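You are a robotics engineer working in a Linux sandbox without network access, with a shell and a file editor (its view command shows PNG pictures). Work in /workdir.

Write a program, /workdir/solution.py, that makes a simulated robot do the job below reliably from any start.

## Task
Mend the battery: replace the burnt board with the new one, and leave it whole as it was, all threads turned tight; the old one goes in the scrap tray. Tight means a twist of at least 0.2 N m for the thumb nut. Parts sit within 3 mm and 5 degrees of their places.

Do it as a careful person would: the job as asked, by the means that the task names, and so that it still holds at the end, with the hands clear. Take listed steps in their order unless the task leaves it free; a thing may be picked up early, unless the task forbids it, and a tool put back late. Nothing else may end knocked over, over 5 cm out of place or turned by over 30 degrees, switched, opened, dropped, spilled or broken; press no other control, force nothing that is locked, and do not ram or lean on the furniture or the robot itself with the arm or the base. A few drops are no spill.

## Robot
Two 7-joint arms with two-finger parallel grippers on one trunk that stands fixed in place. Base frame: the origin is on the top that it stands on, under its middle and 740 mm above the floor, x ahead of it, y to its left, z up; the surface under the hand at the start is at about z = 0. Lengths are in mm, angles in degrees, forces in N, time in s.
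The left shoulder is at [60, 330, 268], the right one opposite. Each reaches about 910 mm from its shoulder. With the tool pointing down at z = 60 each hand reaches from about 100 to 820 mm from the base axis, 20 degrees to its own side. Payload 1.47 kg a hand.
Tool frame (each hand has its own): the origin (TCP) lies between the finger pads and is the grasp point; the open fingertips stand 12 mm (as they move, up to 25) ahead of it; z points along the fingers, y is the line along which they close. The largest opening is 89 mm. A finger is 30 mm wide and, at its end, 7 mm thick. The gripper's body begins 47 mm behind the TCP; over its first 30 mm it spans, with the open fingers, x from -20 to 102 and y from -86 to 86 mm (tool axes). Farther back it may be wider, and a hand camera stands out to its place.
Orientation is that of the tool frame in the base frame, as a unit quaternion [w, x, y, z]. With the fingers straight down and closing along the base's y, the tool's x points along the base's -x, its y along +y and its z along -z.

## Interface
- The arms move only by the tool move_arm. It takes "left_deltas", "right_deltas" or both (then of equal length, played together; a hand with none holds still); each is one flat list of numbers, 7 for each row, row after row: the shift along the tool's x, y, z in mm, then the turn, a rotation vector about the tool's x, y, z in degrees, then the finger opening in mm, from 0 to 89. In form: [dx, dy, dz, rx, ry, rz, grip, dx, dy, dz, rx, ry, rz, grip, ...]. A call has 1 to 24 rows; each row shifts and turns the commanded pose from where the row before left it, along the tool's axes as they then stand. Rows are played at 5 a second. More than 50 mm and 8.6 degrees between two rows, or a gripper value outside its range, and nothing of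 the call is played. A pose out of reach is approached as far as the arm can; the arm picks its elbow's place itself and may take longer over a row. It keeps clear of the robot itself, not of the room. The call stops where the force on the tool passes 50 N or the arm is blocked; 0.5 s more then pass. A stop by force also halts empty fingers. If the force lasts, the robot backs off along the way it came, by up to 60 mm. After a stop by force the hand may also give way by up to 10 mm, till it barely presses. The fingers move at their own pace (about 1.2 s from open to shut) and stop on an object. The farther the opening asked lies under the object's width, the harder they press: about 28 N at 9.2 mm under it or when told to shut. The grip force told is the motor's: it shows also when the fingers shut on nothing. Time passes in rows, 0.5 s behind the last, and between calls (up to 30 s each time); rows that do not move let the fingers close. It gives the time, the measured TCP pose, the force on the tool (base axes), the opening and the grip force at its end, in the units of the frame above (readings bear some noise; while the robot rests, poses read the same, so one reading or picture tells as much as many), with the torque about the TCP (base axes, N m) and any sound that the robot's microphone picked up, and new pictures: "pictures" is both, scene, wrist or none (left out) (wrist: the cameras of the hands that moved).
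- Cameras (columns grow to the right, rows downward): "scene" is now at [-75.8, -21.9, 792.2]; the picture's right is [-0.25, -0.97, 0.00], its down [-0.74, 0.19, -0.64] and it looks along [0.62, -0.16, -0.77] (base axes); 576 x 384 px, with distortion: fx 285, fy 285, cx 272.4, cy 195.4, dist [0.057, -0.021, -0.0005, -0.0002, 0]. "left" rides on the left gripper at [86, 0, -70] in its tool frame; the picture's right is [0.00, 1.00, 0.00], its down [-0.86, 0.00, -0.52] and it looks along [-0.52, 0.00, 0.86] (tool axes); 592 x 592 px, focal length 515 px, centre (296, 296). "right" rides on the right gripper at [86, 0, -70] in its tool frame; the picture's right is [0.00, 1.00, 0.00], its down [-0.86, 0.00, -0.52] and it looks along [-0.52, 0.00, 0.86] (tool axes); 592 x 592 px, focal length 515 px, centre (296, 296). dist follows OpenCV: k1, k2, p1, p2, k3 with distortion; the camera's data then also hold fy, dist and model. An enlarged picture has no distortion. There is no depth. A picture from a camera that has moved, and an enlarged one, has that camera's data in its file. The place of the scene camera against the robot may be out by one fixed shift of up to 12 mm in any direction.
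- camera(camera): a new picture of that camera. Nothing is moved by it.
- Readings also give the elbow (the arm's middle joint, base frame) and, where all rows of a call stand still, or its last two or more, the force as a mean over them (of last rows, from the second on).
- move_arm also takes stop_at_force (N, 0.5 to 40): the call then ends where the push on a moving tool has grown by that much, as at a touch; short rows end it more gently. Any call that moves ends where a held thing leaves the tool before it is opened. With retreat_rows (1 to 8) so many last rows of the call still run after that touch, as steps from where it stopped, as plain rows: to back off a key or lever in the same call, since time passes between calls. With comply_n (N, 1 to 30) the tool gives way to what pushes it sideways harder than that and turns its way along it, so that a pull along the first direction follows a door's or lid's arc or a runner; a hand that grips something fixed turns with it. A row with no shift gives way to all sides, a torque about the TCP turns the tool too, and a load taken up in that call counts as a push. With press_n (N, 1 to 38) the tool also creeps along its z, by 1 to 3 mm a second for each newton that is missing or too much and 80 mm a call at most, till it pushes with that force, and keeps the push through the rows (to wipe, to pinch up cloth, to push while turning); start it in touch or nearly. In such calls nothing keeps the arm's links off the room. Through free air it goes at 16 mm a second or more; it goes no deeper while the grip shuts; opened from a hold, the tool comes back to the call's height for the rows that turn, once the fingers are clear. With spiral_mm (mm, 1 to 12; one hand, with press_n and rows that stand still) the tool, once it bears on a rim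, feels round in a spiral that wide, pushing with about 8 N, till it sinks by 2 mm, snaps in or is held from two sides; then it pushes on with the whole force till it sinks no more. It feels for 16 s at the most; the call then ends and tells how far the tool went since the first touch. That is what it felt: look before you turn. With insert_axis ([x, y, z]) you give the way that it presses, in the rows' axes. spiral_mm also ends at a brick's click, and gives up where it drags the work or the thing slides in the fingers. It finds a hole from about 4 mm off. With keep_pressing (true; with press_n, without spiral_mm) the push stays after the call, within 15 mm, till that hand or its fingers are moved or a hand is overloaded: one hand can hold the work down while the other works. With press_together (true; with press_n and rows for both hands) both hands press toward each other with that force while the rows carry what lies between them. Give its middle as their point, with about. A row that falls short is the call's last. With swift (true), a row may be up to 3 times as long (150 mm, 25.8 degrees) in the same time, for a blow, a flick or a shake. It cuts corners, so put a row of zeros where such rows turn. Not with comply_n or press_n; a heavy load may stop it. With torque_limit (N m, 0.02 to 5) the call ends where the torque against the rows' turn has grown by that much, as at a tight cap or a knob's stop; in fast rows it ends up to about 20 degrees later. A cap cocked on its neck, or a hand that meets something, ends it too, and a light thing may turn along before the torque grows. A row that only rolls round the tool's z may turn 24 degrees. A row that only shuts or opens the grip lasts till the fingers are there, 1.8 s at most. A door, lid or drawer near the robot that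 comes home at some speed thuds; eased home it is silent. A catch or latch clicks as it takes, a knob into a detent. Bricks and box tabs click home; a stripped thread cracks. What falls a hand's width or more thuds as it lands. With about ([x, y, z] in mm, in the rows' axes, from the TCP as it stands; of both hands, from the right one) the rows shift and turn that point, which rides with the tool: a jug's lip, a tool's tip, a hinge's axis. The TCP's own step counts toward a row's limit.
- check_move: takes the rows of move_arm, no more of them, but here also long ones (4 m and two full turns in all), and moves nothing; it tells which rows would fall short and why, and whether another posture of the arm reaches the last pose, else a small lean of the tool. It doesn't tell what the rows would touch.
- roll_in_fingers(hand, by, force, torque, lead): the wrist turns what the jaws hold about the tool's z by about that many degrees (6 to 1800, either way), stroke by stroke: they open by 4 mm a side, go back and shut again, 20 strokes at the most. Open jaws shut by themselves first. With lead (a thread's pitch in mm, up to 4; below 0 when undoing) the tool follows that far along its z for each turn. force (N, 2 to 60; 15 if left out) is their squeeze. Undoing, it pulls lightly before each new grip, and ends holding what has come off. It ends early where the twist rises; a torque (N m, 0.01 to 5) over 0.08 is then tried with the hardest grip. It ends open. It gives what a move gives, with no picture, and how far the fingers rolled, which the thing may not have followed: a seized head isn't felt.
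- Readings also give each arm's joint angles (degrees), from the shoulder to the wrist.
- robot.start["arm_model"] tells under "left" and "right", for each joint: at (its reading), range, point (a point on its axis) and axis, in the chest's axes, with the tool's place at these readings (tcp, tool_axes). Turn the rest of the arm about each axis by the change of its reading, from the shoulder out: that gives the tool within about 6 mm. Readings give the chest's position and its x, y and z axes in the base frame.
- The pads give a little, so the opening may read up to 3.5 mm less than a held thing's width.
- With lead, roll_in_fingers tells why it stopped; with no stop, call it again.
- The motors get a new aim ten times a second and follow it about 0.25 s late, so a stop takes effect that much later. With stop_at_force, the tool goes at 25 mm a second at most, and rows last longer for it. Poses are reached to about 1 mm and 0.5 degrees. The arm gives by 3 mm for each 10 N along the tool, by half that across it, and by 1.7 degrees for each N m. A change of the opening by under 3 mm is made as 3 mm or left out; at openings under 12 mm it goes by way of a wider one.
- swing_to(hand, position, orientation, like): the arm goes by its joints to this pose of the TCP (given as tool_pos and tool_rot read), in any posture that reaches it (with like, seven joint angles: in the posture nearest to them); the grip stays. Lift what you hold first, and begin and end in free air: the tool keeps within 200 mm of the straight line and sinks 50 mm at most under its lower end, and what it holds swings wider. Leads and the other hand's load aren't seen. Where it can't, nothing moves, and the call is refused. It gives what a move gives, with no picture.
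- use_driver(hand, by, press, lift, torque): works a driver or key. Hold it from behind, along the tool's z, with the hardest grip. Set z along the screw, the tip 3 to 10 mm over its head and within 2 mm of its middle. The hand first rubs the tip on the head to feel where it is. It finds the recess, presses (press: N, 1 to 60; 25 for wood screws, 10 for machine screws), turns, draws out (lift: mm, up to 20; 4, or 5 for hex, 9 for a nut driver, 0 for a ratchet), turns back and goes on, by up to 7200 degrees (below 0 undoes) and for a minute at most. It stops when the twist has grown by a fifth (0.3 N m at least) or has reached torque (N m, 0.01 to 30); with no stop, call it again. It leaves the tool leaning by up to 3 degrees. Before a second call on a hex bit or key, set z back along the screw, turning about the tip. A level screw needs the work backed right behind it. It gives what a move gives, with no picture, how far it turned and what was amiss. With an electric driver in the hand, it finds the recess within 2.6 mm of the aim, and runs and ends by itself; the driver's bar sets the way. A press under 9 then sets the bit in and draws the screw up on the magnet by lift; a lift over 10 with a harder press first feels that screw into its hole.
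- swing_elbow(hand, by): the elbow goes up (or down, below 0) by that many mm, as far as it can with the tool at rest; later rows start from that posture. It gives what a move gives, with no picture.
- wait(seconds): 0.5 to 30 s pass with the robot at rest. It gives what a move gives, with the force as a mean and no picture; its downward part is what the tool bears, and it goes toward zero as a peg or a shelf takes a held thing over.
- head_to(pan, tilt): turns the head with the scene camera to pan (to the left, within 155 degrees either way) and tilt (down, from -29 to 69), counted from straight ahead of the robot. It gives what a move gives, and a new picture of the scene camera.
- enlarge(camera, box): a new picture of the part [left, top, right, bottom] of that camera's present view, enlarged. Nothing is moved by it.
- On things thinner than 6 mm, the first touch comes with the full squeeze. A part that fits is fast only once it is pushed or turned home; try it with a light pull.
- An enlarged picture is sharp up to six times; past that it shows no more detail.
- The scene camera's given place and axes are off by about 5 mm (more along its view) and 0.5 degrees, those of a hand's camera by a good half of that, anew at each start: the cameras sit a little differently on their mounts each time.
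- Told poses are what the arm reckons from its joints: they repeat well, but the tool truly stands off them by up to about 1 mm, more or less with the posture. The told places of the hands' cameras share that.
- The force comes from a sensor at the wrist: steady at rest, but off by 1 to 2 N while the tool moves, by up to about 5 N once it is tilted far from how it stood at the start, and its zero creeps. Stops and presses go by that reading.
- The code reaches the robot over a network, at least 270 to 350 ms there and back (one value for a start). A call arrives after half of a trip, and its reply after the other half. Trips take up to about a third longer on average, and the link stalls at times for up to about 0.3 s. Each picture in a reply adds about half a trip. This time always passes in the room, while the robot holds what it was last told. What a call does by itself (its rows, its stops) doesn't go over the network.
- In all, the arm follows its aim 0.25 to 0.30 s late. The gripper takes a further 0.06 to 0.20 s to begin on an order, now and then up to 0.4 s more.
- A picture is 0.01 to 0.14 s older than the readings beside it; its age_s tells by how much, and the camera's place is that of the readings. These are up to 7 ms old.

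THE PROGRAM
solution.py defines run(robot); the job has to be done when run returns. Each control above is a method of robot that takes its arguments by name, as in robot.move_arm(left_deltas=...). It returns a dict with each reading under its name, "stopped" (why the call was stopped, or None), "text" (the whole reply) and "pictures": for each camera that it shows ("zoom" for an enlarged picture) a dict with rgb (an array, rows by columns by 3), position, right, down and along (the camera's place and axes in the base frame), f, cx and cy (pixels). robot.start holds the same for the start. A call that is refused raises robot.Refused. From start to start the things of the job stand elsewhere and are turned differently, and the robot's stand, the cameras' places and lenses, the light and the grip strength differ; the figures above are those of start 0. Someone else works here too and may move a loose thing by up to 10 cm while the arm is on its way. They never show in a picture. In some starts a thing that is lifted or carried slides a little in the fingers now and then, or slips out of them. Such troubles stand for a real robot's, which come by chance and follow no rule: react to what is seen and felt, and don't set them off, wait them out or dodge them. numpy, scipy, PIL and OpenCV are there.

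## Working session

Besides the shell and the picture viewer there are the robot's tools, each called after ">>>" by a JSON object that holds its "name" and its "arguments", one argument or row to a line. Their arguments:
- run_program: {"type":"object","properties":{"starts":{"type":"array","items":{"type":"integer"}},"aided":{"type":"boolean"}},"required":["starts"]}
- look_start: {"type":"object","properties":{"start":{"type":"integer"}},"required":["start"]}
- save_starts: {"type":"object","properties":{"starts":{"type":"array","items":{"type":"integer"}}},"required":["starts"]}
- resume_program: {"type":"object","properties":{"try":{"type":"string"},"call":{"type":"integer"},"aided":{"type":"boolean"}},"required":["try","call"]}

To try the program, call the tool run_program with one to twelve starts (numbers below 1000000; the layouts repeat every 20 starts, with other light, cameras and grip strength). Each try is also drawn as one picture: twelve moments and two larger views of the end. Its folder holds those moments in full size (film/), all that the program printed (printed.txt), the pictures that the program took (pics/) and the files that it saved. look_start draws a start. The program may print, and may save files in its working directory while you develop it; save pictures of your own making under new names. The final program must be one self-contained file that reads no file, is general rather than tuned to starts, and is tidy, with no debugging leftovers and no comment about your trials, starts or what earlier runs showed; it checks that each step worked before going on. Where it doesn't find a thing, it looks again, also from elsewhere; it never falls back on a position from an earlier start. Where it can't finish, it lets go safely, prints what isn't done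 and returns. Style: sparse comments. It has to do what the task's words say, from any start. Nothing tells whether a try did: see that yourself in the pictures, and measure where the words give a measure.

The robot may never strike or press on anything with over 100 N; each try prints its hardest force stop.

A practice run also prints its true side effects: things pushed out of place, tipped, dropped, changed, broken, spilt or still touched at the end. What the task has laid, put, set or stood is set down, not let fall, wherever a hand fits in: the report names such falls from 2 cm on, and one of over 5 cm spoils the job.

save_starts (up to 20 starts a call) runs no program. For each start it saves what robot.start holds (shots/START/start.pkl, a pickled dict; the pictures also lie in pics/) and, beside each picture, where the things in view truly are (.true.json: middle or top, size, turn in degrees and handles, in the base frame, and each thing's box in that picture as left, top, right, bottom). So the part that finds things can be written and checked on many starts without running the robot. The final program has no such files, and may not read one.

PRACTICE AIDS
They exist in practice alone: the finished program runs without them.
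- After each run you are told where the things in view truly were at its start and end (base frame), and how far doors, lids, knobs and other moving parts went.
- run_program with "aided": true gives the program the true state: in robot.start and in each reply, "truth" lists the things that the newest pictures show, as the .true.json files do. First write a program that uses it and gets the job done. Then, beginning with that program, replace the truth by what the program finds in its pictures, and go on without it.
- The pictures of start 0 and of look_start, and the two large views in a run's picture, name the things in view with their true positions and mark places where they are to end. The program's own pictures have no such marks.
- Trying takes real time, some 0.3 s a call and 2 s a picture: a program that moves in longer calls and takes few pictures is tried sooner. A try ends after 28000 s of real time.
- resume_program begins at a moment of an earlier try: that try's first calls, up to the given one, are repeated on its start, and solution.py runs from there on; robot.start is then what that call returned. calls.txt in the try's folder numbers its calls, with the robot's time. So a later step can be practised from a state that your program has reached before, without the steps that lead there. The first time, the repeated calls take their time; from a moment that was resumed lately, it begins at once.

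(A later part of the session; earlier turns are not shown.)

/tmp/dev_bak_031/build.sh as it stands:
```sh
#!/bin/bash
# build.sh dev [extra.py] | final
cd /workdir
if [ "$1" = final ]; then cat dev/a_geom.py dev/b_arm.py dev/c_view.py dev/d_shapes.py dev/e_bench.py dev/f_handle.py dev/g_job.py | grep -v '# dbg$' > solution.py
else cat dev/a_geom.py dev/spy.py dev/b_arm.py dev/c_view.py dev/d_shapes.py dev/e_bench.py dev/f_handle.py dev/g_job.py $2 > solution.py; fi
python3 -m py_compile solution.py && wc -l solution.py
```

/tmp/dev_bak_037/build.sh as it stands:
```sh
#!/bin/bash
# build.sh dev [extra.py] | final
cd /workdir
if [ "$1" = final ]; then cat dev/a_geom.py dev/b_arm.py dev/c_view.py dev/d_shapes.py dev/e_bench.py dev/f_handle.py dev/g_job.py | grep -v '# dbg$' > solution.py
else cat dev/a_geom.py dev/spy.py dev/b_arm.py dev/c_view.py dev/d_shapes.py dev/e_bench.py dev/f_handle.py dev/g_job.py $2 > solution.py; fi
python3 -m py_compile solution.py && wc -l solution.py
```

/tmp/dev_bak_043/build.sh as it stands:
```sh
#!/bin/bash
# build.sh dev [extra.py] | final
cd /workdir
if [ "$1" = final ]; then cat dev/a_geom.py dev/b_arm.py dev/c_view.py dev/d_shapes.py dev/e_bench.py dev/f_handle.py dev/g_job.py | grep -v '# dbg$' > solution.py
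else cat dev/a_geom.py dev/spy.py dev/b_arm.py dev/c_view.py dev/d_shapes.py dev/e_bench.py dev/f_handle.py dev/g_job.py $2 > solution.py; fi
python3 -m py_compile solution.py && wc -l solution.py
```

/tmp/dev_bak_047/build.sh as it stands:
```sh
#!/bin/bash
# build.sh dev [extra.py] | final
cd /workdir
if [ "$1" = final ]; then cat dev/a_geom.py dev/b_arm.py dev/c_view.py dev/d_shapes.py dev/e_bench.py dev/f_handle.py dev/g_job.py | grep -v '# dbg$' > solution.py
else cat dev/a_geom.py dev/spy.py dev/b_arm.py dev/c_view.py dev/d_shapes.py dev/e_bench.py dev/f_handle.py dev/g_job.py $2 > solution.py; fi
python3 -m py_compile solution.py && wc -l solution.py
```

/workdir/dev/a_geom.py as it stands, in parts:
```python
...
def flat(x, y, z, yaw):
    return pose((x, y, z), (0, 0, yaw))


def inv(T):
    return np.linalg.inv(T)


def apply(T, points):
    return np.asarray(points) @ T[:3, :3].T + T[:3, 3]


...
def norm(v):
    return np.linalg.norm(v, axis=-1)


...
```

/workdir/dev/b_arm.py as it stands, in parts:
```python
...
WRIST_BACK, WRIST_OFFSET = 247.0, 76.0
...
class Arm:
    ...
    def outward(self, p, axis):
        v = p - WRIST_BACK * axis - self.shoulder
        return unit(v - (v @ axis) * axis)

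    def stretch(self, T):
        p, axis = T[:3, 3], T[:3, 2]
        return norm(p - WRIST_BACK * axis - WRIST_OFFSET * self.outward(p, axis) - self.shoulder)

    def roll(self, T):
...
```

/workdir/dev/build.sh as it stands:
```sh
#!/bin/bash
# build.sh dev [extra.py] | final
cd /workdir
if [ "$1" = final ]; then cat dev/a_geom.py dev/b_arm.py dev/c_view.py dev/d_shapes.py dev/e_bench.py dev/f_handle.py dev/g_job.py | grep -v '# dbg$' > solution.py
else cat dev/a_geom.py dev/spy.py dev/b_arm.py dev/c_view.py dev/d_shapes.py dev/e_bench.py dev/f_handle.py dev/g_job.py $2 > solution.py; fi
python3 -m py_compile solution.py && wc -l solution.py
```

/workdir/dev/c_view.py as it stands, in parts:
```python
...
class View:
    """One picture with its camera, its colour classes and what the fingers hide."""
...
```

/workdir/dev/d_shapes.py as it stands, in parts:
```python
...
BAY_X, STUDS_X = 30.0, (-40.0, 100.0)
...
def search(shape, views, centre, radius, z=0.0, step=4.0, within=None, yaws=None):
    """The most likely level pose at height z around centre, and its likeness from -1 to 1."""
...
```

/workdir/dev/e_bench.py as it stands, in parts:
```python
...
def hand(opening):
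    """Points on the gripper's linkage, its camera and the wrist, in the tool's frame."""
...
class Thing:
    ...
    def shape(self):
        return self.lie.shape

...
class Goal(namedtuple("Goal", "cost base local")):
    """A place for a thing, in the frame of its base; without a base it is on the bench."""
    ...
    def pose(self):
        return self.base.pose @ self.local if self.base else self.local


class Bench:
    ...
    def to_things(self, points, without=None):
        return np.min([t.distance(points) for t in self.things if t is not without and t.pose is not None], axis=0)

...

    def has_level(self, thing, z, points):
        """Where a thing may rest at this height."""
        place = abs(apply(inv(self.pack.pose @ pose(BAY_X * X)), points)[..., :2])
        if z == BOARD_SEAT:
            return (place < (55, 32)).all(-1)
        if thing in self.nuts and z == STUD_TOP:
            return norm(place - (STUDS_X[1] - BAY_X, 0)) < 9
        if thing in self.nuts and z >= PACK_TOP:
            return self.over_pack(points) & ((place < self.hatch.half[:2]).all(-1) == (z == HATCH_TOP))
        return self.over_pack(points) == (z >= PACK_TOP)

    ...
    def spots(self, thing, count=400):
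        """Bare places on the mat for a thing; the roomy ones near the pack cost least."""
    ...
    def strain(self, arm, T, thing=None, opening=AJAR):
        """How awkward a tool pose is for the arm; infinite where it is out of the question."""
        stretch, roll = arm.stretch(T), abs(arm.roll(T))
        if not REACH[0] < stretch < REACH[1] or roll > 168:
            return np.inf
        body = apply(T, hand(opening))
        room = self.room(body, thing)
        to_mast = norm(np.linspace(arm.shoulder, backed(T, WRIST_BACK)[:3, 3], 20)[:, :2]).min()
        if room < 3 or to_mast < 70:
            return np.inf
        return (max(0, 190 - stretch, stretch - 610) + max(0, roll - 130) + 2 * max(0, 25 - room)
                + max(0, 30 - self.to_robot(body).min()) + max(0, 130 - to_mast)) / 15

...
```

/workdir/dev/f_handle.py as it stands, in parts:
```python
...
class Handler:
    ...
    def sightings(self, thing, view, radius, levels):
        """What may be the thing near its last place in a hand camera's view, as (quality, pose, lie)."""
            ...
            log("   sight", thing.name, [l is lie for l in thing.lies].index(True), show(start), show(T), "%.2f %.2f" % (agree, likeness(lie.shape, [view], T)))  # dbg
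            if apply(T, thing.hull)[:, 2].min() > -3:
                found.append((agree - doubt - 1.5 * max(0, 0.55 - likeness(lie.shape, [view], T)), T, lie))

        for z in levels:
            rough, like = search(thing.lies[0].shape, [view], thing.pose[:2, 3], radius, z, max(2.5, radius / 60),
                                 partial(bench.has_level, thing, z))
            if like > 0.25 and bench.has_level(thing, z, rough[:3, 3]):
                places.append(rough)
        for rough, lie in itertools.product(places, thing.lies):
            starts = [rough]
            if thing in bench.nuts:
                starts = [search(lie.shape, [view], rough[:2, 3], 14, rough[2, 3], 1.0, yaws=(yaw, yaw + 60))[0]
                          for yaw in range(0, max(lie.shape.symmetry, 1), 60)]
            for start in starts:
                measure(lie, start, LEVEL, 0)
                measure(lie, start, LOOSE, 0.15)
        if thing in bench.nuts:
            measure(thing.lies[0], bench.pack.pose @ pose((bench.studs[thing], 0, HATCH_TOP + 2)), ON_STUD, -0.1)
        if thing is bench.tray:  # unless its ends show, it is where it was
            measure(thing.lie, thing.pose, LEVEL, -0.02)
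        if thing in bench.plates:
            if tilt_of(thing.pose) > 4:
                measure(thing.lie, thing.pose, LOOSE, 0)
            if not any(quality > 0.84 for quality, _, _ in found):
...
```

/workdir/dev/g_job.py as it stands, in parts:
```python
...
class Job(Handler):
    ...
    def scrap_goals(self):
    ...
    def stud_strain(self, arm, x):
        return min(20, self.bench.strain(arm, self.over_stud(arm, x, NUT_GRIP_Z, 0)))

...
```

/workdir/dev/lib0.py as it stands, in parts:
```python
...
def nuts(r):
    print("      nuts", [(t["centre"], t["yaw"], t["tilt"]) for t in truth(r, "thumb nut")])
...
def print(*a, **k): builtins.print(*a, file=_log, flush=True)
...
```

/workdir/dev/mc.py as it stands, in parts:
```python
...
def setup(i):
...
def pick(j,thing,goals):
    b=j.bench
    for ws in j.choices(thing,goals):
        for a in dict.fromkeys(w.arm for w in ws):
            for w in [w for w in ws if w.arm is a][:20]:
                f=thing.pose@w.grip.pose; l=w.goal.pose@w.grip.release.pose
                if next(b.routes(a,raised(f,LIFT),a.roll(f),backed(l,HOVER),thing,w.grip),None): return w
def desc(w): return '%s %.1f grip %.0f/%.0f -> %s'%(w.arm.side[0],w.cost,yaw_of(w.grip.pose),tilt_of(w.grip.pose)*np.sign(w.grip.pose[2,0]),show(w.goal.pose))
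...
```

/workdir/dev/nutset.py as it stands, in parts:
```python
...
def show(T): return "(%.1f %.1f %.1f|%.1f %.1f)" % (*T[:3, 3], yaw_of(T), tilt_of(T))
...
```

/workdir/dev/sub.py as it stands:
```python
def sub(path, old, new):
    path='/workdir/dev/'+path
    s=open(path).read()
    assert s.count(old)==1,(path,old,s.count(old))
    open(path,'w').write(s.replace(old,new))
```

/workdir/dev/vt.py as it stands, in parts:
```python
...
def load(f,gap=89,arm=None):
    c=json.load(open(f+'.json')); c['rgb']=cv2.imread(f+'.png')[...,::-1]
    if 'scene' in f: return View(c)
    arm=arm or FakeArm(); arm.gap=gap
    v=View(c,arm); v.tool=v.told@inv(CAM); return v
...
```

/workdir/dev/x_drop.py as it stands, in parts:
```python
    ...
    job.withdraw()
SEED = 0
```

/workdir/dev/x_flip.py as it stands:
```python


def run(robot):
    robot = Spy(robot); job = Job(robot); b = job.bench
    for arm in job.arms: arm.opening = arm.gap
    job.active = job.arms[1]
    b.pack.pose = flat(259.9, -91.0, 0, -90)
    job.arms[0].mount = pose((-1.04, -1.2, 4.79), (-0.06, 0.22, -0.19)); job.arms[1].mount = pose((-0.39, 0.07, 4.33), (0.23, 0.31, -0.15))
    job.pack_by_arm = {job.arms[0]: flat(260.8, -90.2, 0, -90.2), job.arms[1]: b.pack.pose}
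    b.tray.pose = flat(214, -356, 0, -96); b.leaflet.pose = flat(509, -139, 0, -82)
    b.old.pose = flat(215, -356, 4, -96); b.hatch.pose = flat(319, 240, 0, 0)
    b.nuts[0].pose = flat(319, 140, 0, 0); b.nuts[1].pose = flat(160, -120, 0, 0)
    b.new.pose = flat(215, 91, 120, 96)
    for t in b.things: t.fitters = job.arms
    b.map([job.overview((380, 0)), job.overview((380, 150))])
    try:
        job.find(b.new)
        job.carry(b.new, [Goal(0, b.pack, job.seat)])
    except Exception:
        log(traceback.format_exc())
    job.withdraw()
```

View /workdir/tmp/m.png

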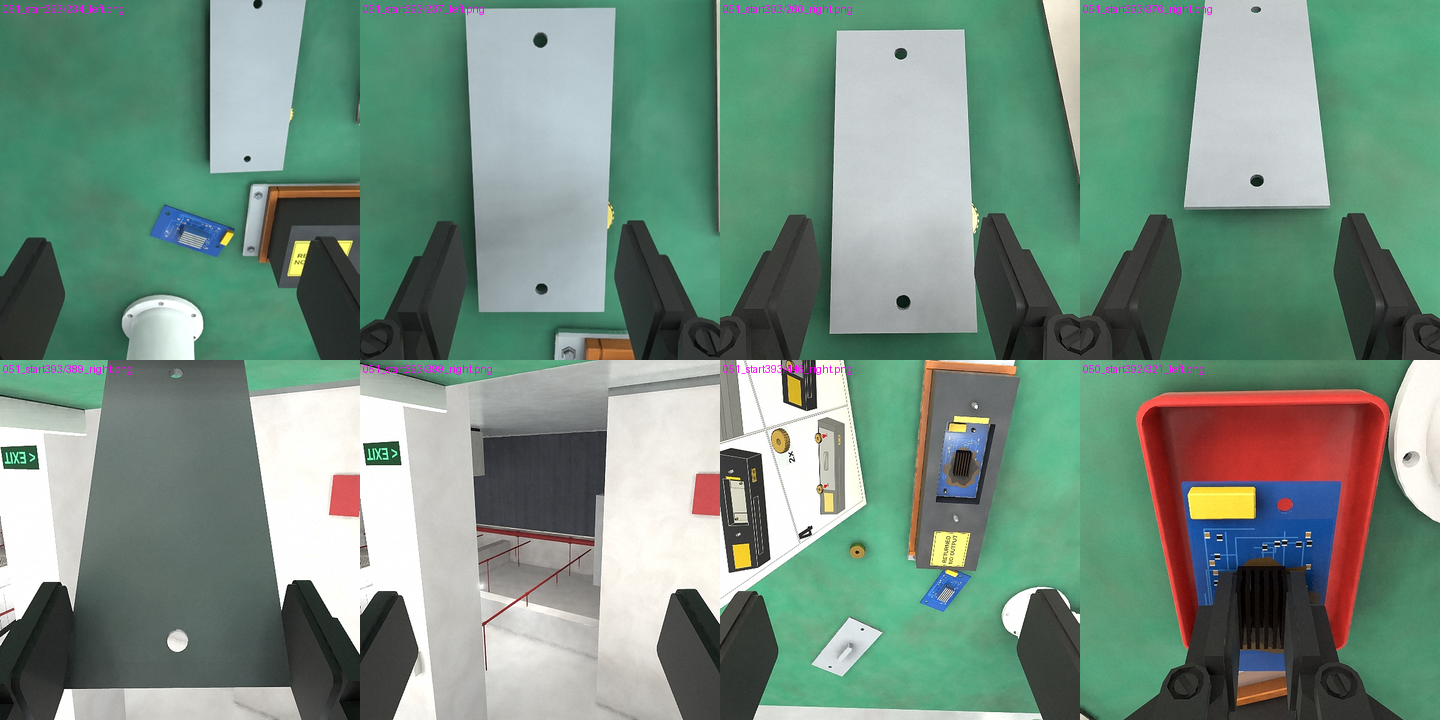

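```bash
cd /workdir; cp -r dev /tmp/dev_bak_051
cat > tmp/picks.py <<'E'
import sys; sys.path.insert(0,'/workdir/dev')
from mc import *
import mc
for i in range(20):
    j,b=setup(i); out=[]
    for thing,goals in ((b.nuts[0],None),(b.hatch,None),(b.old,j.scrap_goals()),(b.new,[Goal(0,b.pack,j.seat)])):
        if thing in b.nuts: continue
        w=pick(j,thing,goals or b.spots(thing)); out.append(desc(w) if w else 'NONE')
    print(i,' | '.join(out),[round(j.stud_strain(a,x),1) for a in j.workers for x in STUDS_X],flush=True)
E
dev/build.sh dev; python3 tmp/picks.py > tmp/picks_before.txt 2>&1
cd dev; cat > /tmp/e.py <<'E'
from sub import sub
sub('f_handle.py','''                places.append(rough)
        for rough, lie in itertools.product(places, thing.lies):
            starts = [rough]
''','''                places += [(rough, lie) for lie in bench.lies_at(thing, z)]
        for rough, lie in places:
            starts = [rough]
''')
sub('f_handle.py','''                          for yaw in range(0, max(lie.shape.symmetry, 1), 60)]
''','''                          for yaw in range(0, max(lie.shape.symmetry, 1), 60)]
            elif lie is not thing.lies[0]:
                starts = [search(lie.shape, [view], rough[:2, 3], 30, rough[2, 3], 2.0)[0]]
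''')
sub('f_handle.py','''                for rough, lie in itertools.product(places, thing.lies):
                    for start in askew''','''                for rough, lie in places:
                    for start in askew''')
sub('e_bench.py','''    def has_level(self''','''    def lies_at(self, thing, z):
        """Both sides of the hatch look alike; only its height over the mat shows that it is upturned."""
        return thing.lies[:1] if thing is self.hatch and z > 0 else thing.lies

    def has_level(self''')
sub('b_arm.py','''    def stretch(self, T):
        p, axis = T[:3, 3], T[:3, 2]
        return norm(p - WRIST_BACK * axis - WRIST_OFFSET * self.outward(p, axis) - self.shoulder)
''','''    def wrist(self, T):
        p, axis = T[:3, 3], T[:3, 2]
        return p - WRIST_BACK * axis - WRIST_OFFSET * self.outward(p, axis)

    def stretch(self, T):
        return norm(self.wrist(T) - self.shoulder)
''')
sub('e_bench.py','''        body = apply(T, hand(opening))
        room = self.room(body, thing)
''','''        body, forearm = apply(T, hand(opening)), np.linspace(arm.wrist(T), arm.shoulder, 20)[:8]
        room = min(self.room(body, thing), self.to_things(forearm, thing).min() - 55)
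''')
E
cp /tmp/e.py e_tmp.py; python3 e_tmp.py; rm e_tmp.py; cd ..; dev/build.sh dev; python3 tmp/picks.py > tmp/picks_after.txt 2>&1; cat tmp/picks_before.txt | cut -c1-220; diff tmp/picks_before.txt tmp/picks_after.txt
```

```text
1794 solution.py
1803 solution.py
0 r 1.1 grip 0/0 -> (580.0 -200.0 0.0|0.0 0.0) | r 15.0 grip 0/0 -> (540.0 -180.0 0.0|0.0 0.0) | r 0.0 grip 0/0 -> (570.0 -40.0 50.0|0.0 0.0) [0.0, 0.0]
1 r 3.3 grip 180/0 -> (300.0 -120.0 0.0|-90.0 0.0) | l 3.6 grip 90/0 -> (226.0 -312.0 4.0|-69.0 0.0) | r 0.7 grip 180/0 -> (160.0 -20.0 50.0|-90.0 0.0) [np.float64(0.1), 0.0, 0.0, 0.0]
2 l 1.5 grip 0/0 -> (400.0 140.0 0.0|-60.0 0.0) | r 3.5 grip 180/0 -> (327.0 -346.0 4.0|-123.0 0.0) | r 4.2 grip 0/0 -> (260.0 -70.0 50.0|-90.0 0.0) [0.0, 0.0, 0.0, 0.0]
3 l 1.9 grip 0/0 -> (400.0 160.0 0.0|-90.0 0.0) | l 3.6 grip 0/15 -> (223.0 -388.0 4.0|-104.0 0.0) | r 1.9 grip 0/0 -> (260.0 -70.0 50.0|-90.0 0.0) [0.0, 0.0, 0.0, 0.0]
4 l 1.9 grip 0/0 -> (340.0 280.0 0.0|0.0 0.0) | l 2.5 grip 0/0 -> (268.0 -262.0 4.0|-79.0 0.0) | l 7.7 grip 90/-25 -> (260.0 -20.0 50.0|-90.0 0.0) [0.0, 0.0, 0.0, 0.0]
5 r 1.1 grip 0/0 -> (540.0 -200.0 0.0|0.0 0.0) | r 16.5 grip 0/0 -> (540.0 -180.0 0.0|0.0 0.0) | r 0.0 grip 0/0 -> (570.0 -40.0 50.0|0.0 0.0) [0.0, 0.0]
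6 l 1.1 grip 180/0 -> (560.0 200.0 0.0|180.0 0.0) | l 2.5 grip 180/0 -> (250.0 99.0 4.0|-146.0 0.0) | l 5.9 grip -90/35 -> (530.0 40.0 50.0|180.0 0.0) [0.0, 0.0]
7 l 2.0 grip 0/0 -> (380.0 180.0 0.0|0.0 0.0) | l 4.1 grip 90/0 -> (214.0 -356.0 4.0|-96.0 0.0) | r 1.4 grip 0/0 -> (260.0 -120.0 50.0|-90.0 0.0) [0.0, 0.0, 0.0, np.float64(0.3)]
8 l 1.5 grip 0/0 -> (420.0 120.0 0.0|-90.0 0.0) | l 2.5 grip 0/0 -> (252.0 -303.0 4.0|-108.0 0.0) | l 0.7 grip 0/0 -> (260.0 -70.0 50.0|-90.0 0.0) [0.0, 0.0, 0.0, 0.0]
9 r 1.1 grip 0/0 -> (540.0 -200.0 0.0|0.0 0.0) | r 4.8 grip 0/15 -> (806.0 -163.0 4.0|32.0 0.0) | r 2.7 grip 180/0 -> (570.0 -40.0 50.0|0.0 0.0) [0.0, 0.0]
10 r 1.1 grip 0/0 -> (540.0 -200.0 0.0|0.0 0.0) | r 15.4 grip 0/0 -> (540.0 -180.0 0.0|0.0 0.0) | r 1.4 grip 180/0 -> (570.0 -40.0 50.0|0.0 0.0) [0.0, 0.0]
11 r 2.2 grip 180/0 -> (380.0 -40.0 0.0|-30.0 0.0) | r 2.6 grip 90/0 -> (164.0 -11.0 4.0|-116.0 0.0) | l 4.8 grip 180/25 -> (260.0 230.0 50.0|-90.0 0.0) [20, 0.0, 0.0, 0.0]
12 l 1.6 grip 0/0 -> (400.0 160.0 0.0|-60.0 0.0) | l 2.6 grip 90/0 -> (204.0 -313.0 4.0|-110.0 0.0) | l 5.9 grip -90/25 -> (260.0 -70.0 50.0|-90.0 0.0) [0.0, 0.0, 0.0, 0.0]
13 l 1.8 grip 0/0 -> (420.0 280.0 0.0|-90.0 0.0) | l 2.5 grip 0/0 -> (272.0 -278.0 4.0|-69.0 0.0) | r 1.0 grip 180/0 -> (260.0 30.0 50.0|-90.0 0.0) [0.0, 0.0, 0.0, 0.0]
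14 l 1.9 grip 0/0 -> (360.0 320.0 0.0|0.0 0.0) | l 2.5 grip 0/0 -> (250.0 -250.0 4.0|-82.0 0.0) | r 4.5 grip -90/0 -> (260.0 30.0 50.0|-90.0 0.0) [0.0, 0.0, 0.0, 0.0]
15 l 1.9 grip 0/0 -> (360.0 220.0 0.0|-60.0 0.0) | l 3.0 grip 0/0 -> (260.0 -329.0 4.0|-99.0 0.0) | r 3.0 grip 180/0 -> (260.0 -70.0 50.0|-90.0 0.0) [0.0, 0.0, 0.0, 0.0]
16 r 1.4 grip 0/0 -> (620.0 -240.0 0.0|90.0 0.0) | r 8.3 grip 0/25 -> (818.0 -111.6 4.0|-1.0 0.0) | r 1.4 grip 180/0 -> (570.0 -40.0 50.0|0.0 0.0) [0.0, 0.0]
17 l 2.1 grip 0/0 -> (200.0 100.0 0.0|0.0 0.0) | l 5.3 grip 0/15 -> (250.0 -420.0 4.0|-90.0 0.0) | r 1.1 grip 0/0 -> (260.0 -170.0 50.0|-90.0 0.0) [0.0, 0.0, 0.0, np.float64(1.8)]
18 r 2.0 grip 180/0 -> (300.0 -140.0 0.0|-90.0 0.0) | r 2.5 grip 180/0 -> (152.0 -72.0 4.0|-86.0 0.0) | l 5.1 grip 180/-15 -> (260.0 130.0 50.0|-90.0 0.0) [np.float64(0.7), 0.0, 0.0, 0.0]
19 l 2.3 grip 0/0 -> (420.0 360.0 0.0|0.0 0.0) | l 2.5 grip 0/0 -> (262.0 -259.0 4.0|-123.0 0.0) | r 1.0 grip 180/0 -> (260.0 30.0 50.0|-90.0 0.0) [0.0, 0.0, 0.0, 0.0]
```

```bash
cd /workdir; dev/build.sh dev tmp/x.py
```

```text
1831 solution.py
```

>>> {"name": "resume_program", "arguments": {
  "try": "050_start393",
  "call": 186,
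  "aided": true
}}

```text
start 393: the program ran to its end; ended at 421 s after 9 calls; force stops 0; side effects: none; picture: runs/052_start393/film.png
truly, at the start (base frame, mm): new board middle [241.0, 285.0, 8.0], turned -114.0 degrees; service hatch middle [260.0, 30.0, 79.0], turned -90.0 degrees; thumb nut middle [260.0, 100.0, 79.0], turned -90.0 degrees; thumb nut middle [260.0, -40.0, 79.0], turned -90.0 degrees; scrap top [272.0, -278.0, 4.0], turned -69.0 degrees; leaflet middle [512.0, -76.0, 133.0], turned -81.0 degrees; scooter pack middle [260.0, 60.0, 44.0], turned -90.0 degrees; scrap tray middle [272.0, -278.0, 15.0], turned -69.0 degrees
truly, at the end (base frame, mm): new board middle [241.0, 285.0, 8.0], turned -114.0 degrees; service hatch middle [425.0, 302.0, 11.0], turned 3.0 degrees; thumb nut middle [601.0, 333.0, 13.0], turned 58.0 degrees; thumb nut middle [400.0, 201.0, 8.0], turned -138.0 degrees; burnt board middle [260.0, 29.0, 58.0], turned -90.0 degrees; scrap top [272.0, -278.0, 4.0], turned -69.0 degrees; scooter pack middle [260.0, 59.0, 44.0], turned -90.0 degrees; leaflet middle [512.0, -76.0, 133.0], turned -81.0 degrees
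```

```bash
cd /workdir; cut -c1-260 runs/052_start393/log.txt | tail -40
```

```text
#1 head_ R {'pan': 0.0, 'tilt': 58.9283419391537} t409 n0 g p[216.6,-521.4,576.6] yaw-17.8 tilt0.4 q[5,-28,-26,75,-15,128,-10] F[0.1,0.5,0.2] Mz-0.01 gap60.5/0 
#2 head_ R {'pan': 17.700427788667195, 'tilt': 57.686339714287506} t411 n0 g p[216.6,-521.4,576.6] yaw-17.8 tilt0.4 q[5,-28,-26,75,-15,128,-10] F[0.4,0.6,0.5] Mz-0.01 gap60.5/0 
#3 head_ R {'pan': -23.051300916473025, 'tilt': 56.78117917808121} t413 n0 g p[216.6,-521.4,576.6] yaw-17.8 tilt0.4 q[5,-28,-26,75,-15,128,-10] F[0.2,0.4,0.5] Mz-0.01 gap60.5/0 
      T (thumbn,[601,333,13],58,90)
#4 move_ L  t414 n2 g0.0 p[418.1,297.4,141.5] yaw-0.5 tilt0.1 q[-26,-16,30,146,11,47,-4] F[0.3,0.1,0.3] Mz0.00 gap0.0/18 
#5 check L ok
#6 move_ L  t417 n6 g89.0 p[417.5,296.8,240.1] yaw-0.9 tilt0.1 q[-24,-24,26,136,11,66,-5] F[0.3,0.0,0.3] Mz0.00 gap88.7/0 
#7 move_ L {'pictures': 'wrist'} t418 n1 g89.0 p[417.5,296.8,239.9] yaw-0.9 tilt0.2 q[-24,-24,26,136,11,66,-5] F[0.4,0.0,0.2] Mz0.00 gap88.7/0 
   sight hatch 0 (421.7 300.7 0.0|4.1 0.0) (424.1 302.0 -0.0|3.3 0.0) 1.00 0.83
   sight hatch 0 (421.7 300.7 0.0|4.1 0.0) (424.2 302.0 -0.2|3.3 0.3) 1.00 0.83
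   sight hatch 1 (431.7 302.7 0.0|4.6 0.0) (433.3 299.8 -0.0|3.2 0.0) 0.55 0.81
   sight hatch 1 (431.7 302.7 0.0|4.6 0.0) (424.2 302.0 -17.1|3.3 0.3) 1.00 0.83
   seen hatch 1.00 (424.1 302.0 -0.0|3.3 0.0) 0
#8 move_ L  t420 n1 g89.0 p[417.5,296.8,239.9] yaw-0.9 tilt0.2 q[-24,-24,26,136,11,66,-5] F[0.4,0.1,0.4] Mz0.00 gap88.7/0 
#9 move_ L  t421 n2 g89.0 p[417.8,296.4,249.6] yaw-0.9 tilt0.2 q[-24,-24,26,134,11,68,-5] F[0.2,-0.1,0.2] Mz0.00 gap88.7/0 
```

```bash
cd /workdir; sed -n 183,196p runs/051_start393/calls.txt | cut -c1-160
```

```text
183 399.4 s move_arm
184 400.7 s move_arm
185 401.1 s check_move
186 407.5 s move_arm
187 409.1 s head_to
188 410.9 s head_to
189 412.8 s head_to
190 414.6 s move_arm
191 414.9 s check_move
192 417.0 s move_arm
193 418.1 s move_arm
194 420.4 s check_move
195 422.7 s move_arm
196 423.8 s move_arm
```

>>> {"name": "resume_program", "arguments": {
  "try": "051_start393",
  "call": 189,
  "aided": true
}}

```text
start 393: the program ran to its end; ended at 427 s after 9 calls; force stops 0; side effects: none; picture: runs/053_start393/film.png
truly, at the start (base frame, mm): new board middle [241.0, 285.0, 8.0], turned -114.0 degrees; service hatch middle [260.0, 30.0, 79.0], turned -90.0 degrees; thumb nut middle [260.0, 100.0, 79.0], turned -90.0 degrees; thumb nut middle [260.0, -40.0, 79.0], turned -90.0 degrees; scrap top [272.0, -278.0, 4.0], turned -69.0 degrees; leaflet middle [512.0, -76.0, 133.0], turned -81.0 degrees; scooter pack middle [260.0, 60.0, 44.0], turned -90.0 degrees; scrap tray middle [272.0, -278.0, 15.0], turned -69.0 degrees
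truly, at the end (base frame, mm): new board middle [241.0, 285.0, 8.0], turned -114.0 degrees; service hatch middle [425.0, 302.0, 11.0], turned 3.0 degrees; thumb nut middle [601.0, 333.0, 13.0], turned 58.0 degrees; thumb nut middle [400.0, 201.0, 8.0], turned -138.0 degrees; burnt board middle [260.0, 29.0, 58.0], turned -90.0 degrees; scrap top [272.0, -278.0, 4.0], turned -69.0 degrees; scooter pack middle [260.0, 59.0, 44.0], turned -90.0 degrees; leaflet middle [512.0, -76.0, 133.0], turned -81.0 degrees
```

```bash
cd /workdir; cat dev/vt.py | head -30; cat runs/051_start393/pics/237_left.json | head -30
```

```text
"""offline helpers"""
import sys,json,glob,pickle,os,time
os.chdir('/workdir'); sys.path.insert(0,'dev')
for f in ('a_geom','b_arm','c_view','d_shapes'):
    if os.path.exists(f'dev/{f}.py'): exec(compile(open(f'dev/{f}.py').read(),f,'exec'))
from table import truth
np.set_printoptions(precision=2,suppress=True,linewidth=200)
CAM=pose((86,0,-70)); CAM[:3,:3]=Rotation.from_matrix(np.array([[0,1,0],[-.8565,0,-.516],[-.516,0,.8565]]).T).as_matrix()
class FakeArm:
    def __init__(s): s.mount=np.eye(4); s.gap=89; s.tool=np.eye(4)
def load(f,gap=89,arm=None):
    c=json.load(open(f+'.json')); c['rgb']=cv2.imread(f+'.png')[...,::-1]
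    if 'scene' in f: return View(c)
    arm=arm or FakeArm(); arm.gap=gap
    v=View(c,arm); v.tool=v.told@inv(CAM); return v
def classes(v):
    o=np.zeros_like(v.rgb)
    for k,c in dict(green=(0,160,0),yellow=(255,255,0),blue=(0,0,255),red=(255,0,0),grey=(170,170,170)).items(): o+=v.layers[k][...,None]*c
    return np.clip(o,0,255).astype('u1')
def sheet(ims,cols,w,out='tmp/a.png'):
    ims=[cv2.resize(np.uint8(i),(w,int(w*i.shape[0]/i.shape[1])),interpolation=cv2.INTER_AREA) for i in ims]
    h=max(i.shape[0] for i in ims); ims=[np.pad(i,((0,h-i.shape[0]),(0,0),(0,0))) for i in ims]
    while len(ims)%cols: ims.append(ims[0]*0)
    cv2.imwrite(out,np.vstack([np.hstack(ims[j:j+cols]) for j in range(0,len(ims),cols)])[...,::-1])
def show(T): return '(%.2f %.2f %.2f | yaw %.2f tilt %.2f)'%(*T[:3,3],yaw_of(T),tilt_of(T))
def draw(v,shape,T,k=1,reach=3):
    o=cv2.resize(np.uint8(v.rgb),None,fx=k,fy=k,interpolation=cv2.INTER_CUBIC)
    for rim in shape.rims:
        for p in v.project(apply(T,rim.points)): cv2.circle(o,tuple(np.int32((p+.5)*k)),0,(0,255,255),-1)
        P,f,a,n=edge_points(v,T,rim,reach)
{"position": [454.9, 233.5, 193.1], "right": [0.0384, -0.9993, -0.0045], "down": [-0.9803, -0.0386, 0.1936], "along": [-0.1936, -0.003, -0.9811], "f": 515.4, "cx": 296.0, "cy": 296.0, "age_s": 0.019}
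```

```bash
cd /workdir; dev/build.sh dev; cat > tmp/t.py <<'E'
import sys,json; sys.path.insert(0,'/workdir/dev')
from mc import *
import mc
j,b=setup(13)
CAM=pose((86,0,-70)); CAM[:3,:3]=Rotation.from_matrix(np.array([[0,1,0],[-.8565,0,-.516],[-.516,0,.8565]]).T).as_matrix()
j.arms[0].mount=pose((0.19,-0.06,0.08),(0.25,-0.1,0.14)); j.arms[1].mount=pose((0.87,2.96,3.48),(0,0.12,0.46))
for n in '234_left 237_left 240_left 253_left 260_right 284_right 292_left 295_left 312_left 317_left 332_left 337_left 355_right'.split():
    f='/workdir/runs/051_start393/pics/'+n
    c=json.load(open(f+'.json')); c['rgb']=cv2.imread(f+'.png')[...,::-1]
    a=j.arms['right' in n]; a.gap=60; v=View(c,a); v.tool=v.told@inv(CAM)
    b.hatch.pose=flat(425,232,0,2); t=time.time()
    s=j.sightings(b.hatch,v,45,[0.0]); s.sort(key=lambda x:-x[0])
    print(n,[('%.2f'%q,show(T),int(l is not b.hatch.lies[0])) for q,T,l in s[:3]],'%.1fs'%(time.time()-t))
E
python3 tmp/t.py
```

```text
1803 solution.py
234_left [('0.96', '(425.4 232.5 0.2|2.2 0.0)', 1), ('0.81', '(425.5 232.6 0.5|2.1 0.3)', 1), ('0.67', '(415.7 226.3 0.0|2.2 0.0)', 0)] 0.2s
237_left [('0.97', '(425.1 232.7 -0.2|2.3 0.1)', 1), ('0.82', '(425.2 232.7 16.8|2.3 0.2)', 0), ('0.82', '(425.1 232.7 -0.3|2.3 0.2)', 1)] 0.2s
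240_left [('0.95', '(424.5 232.5 -0.2|2.3 0.1)', 1), ('0.80', '(424.5 232.6 -0.3|2.3 0.2)', 1), ('0.41', '(407.2 228.0 -0.1|2.3 0.0)', 0)] 0.2s
253_left [('0.95', '(424.6 232.6 -0.0|2.2 0.0)', 1), ('0.80', '(424.6 232.6 16.9|2.2 0.3)', 0), ('0.80', '(424.6 232.7 -0.1|2.2 0.3)', 1)] 0.2s
260_right [('0.99', '(426.2 232.4 0.3|2.2 0.1)', 1), ('0.83', '(426.2 232.4 0.3|2.1 0.3)', 1), ('0.27', '(438.2 236.6 -0.2|2.2 0.0)', 0)] 0.2s
284_right [('0.99', '(426.7 231.9 -0.1|2.1 0.0)', 1), ('0.84', '(426.7 231.9 16.9|2.1 0.0)', 0), ('0.84', '(426.7 231.9 -0.1|2.1 0.0)', 1)] 0.2s
292_left [('0.97', '(425.3 233.3 -0.3|2.2 0.1)', 1), ('0.81', '(425.3 233.3 -0.3|2.2 0.1)', 1), ('0.34', '(456.8 240.3 -0.0|2.2 0.0)', 0)] 0.2s
295_left [('0.98', '(424.4 233.0 -0.4|2.3 0.1)', 1), ('0.81', '(424.6 233.0 16.6|-177.8 0.2)', 0), ('0.81', '(424.6 233.0 -0.4|2.3 0.2)', 1)] 0.2s
312_left [('0.96', '(424.2 232.7 0.2|2.3 0.1)', 1), ('0.81', '(424.3 232.7 0.2|2.3 0.3)', 1), ('0.25', '(412.3 236.0 -0.3|2.3 0.0)', 0)] 0.2s
317_left [('0.96', '(424.7 232.9 -0.4|2.3 0.1)', 1), ('0.81', '(424.7 232.9 16.6|2.3 0.2)', 0), ('0.81', '(424.7 232.9 -0.4|2.3 0.2)', 1)] 0.2s
332_left [('0.98', '(425.1 233.2 -0.4|2.3 0.1)', 1), ('0.83', '(425.2 233.2 16.5|-177.7 0.2)', 0), ('0.83', '(425.2 233.3 -0.5|2.3 0.2)', 1)] 0.2s
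337_left [('0.97', '(424.6 233.2 -0.4|2.3 0.1)', 1), ('0.81', '(424.7 233.2 16.5|-177.7 0.2)', 0), ('0.81', '(424.7 233.2 -0.5|2.3 0.2)', 1)] 0.2s
355_right [] 0.0s
```

```bash
cd /workdir; dev/build.sh dev dev/x_flip.py
```

```text
1824 solution.py
```

>>> {"name": "resume_program", "arguments": {
  "try": "047_start347",
  "call": 202,
  "aided": true
}}

```text
start 347: the program ran to its end; ended at 553 s after 63 calls; force stops 0; side effects: none; picture: runs/054_start347/film.png
truly, at the start (base frame, mm): new board middle [197.0, 135.0, 8.0], turned 133.0 degrees; service hatch middle [260.0, -120.0, 79.0], turned -90.0 degrees; thumb nut middle [260.0, -50.0, 79.0], turned -90.0 degrees; thumb nut middle [260.0, -190.0, 79.0], turned -90.0 degrees; scrap top [214.0, -356.0, 4.0], turned -96.0 degrees; leaflet middle [509.0, -139.0, 133.0], turned -82.0 degrees; scrap tray middle [214.0, -356.0, 15.0], turned -96.0 degrees; scooter pack middle [260.0, -90.0, 44.0], turned -90.0 degrees
truly, at the end (base frame, mm): new board middle [260.0, -120.0, 58.0], turned -90.0 degrees; service hatch middle [319.0, 240.0, 11.0], turned 0.0 degrees; thumb nut middle [160.0, -120.0, 8.0], turned 68.0 degrees; thumb nut middle [319.0, 140.0, 8.0], turned -107.0 degrees; burnt board middle [215.0, -356.0, 12.0], turned -96.0 degrees; scrap top [214.0, -356.0, 4.0], turned -96.0 degrees; scooter pack middle [260.0, -89.0, 44.0], turned -90.0 degrees; leaflet middle [509.0, -139.0, 133.0], turned -82.0 degrees; scrap tray middle [214.0, -356.0, 15.0], turned -96.0 degrees
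```

```bash
cd /workdir; grep -E "seen|way|put|MISS|leant|BUMP" runs/054_start347/log.txt | cut -c1-200; cat dev/odd.sh; sed -i 's/^SEED = 0/SEED = 1/' dev/x_drop.py; dev/build.sh dev dev/x_drop.py
```

```text
   seen new board 1.00 (256.6 132.5 0.5|74.8 0.0) 1
   way new board left 10.3 grip -180/57 (120.0 160.0 0.0|0.0 0.0) rolls 121 -41 stretch 208 264 z 110
   seen new board 1.00 (256.9 133.1 0.5|74.6 0.1) 1
   way new board left 10.3 grip -180/57 (120.0 160.0 0.0|0.0 0.0) rolls 121 -41 stretch 209 264 z 110
   put new board [0. 0. 0.] height -0.56
   seen new board 1.00 (101.5 158.7 0.2|1.7 0.0) 0
   way new board right 2.9 grip 180/15 (260.7 -120.2 50.0|-90.2 0.0) rolls -104 -53 stretch 427 176 z 149
   seen new board 1.00 (100.1 158.9 0.4|1.9 0.0) 0
   way new board right 2.9 grip 180/15 (259.9 -121.0 50.0|-90.0 0.0) rolls -104 -53 stretch 427 175 z 149
   put new board [0. 0. 0.] height 0.25
   seen new board 0.95 (259.7 -120.9 50.4|-90.0 0.0) 0
#!/bin/bash
# odd.sh run-prefix... : only the unusual lines
for r in "$@"; do for d in /workdir/runs/$r*; do echo "=== $(basename $d) $(tail -1 $d/calls.txt)"; /workdir/dev/brief.sh $(basename $d)/ 2>/dev/null | awk '
/ check [LR] /{c++; next}
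/ way /{next}
/ seen /{ for(i=1;i<=NF;i++) if ($i ~ /^[01]\.[0-9][0-9]$/) { if ($i < 0.8 || $NF != 0) print; break }; next}
/ pack \(/{ if ($NF < 0.7 && $NF > 0) print; next}
/ in hand /{ n=split($0,a,"]"); split(a[3],b," "); if (b[1] < 0.8 || b[2] > 1) print; next}
/ put .*height/{ if ($NF > 1.5 || $NF < -1.5) print; next}
/ nut \[/{ if ($NF > 79 || $0 !~ /\[0\. 0\. 0\.\]/) print; next}
/ spot /{ for(i=1;i<=NF;i++) if ($i ~ /^-?[01]\.[0-9][0-9]$/) { if ($i < 0.65) print; break }; next}
/ == | back | twists| loose | strokes 10| seated| calibrated/{next}
{print} END{print "failed checks:", c+0}' | cut -c1-200; done; done
1846 solution.py
```

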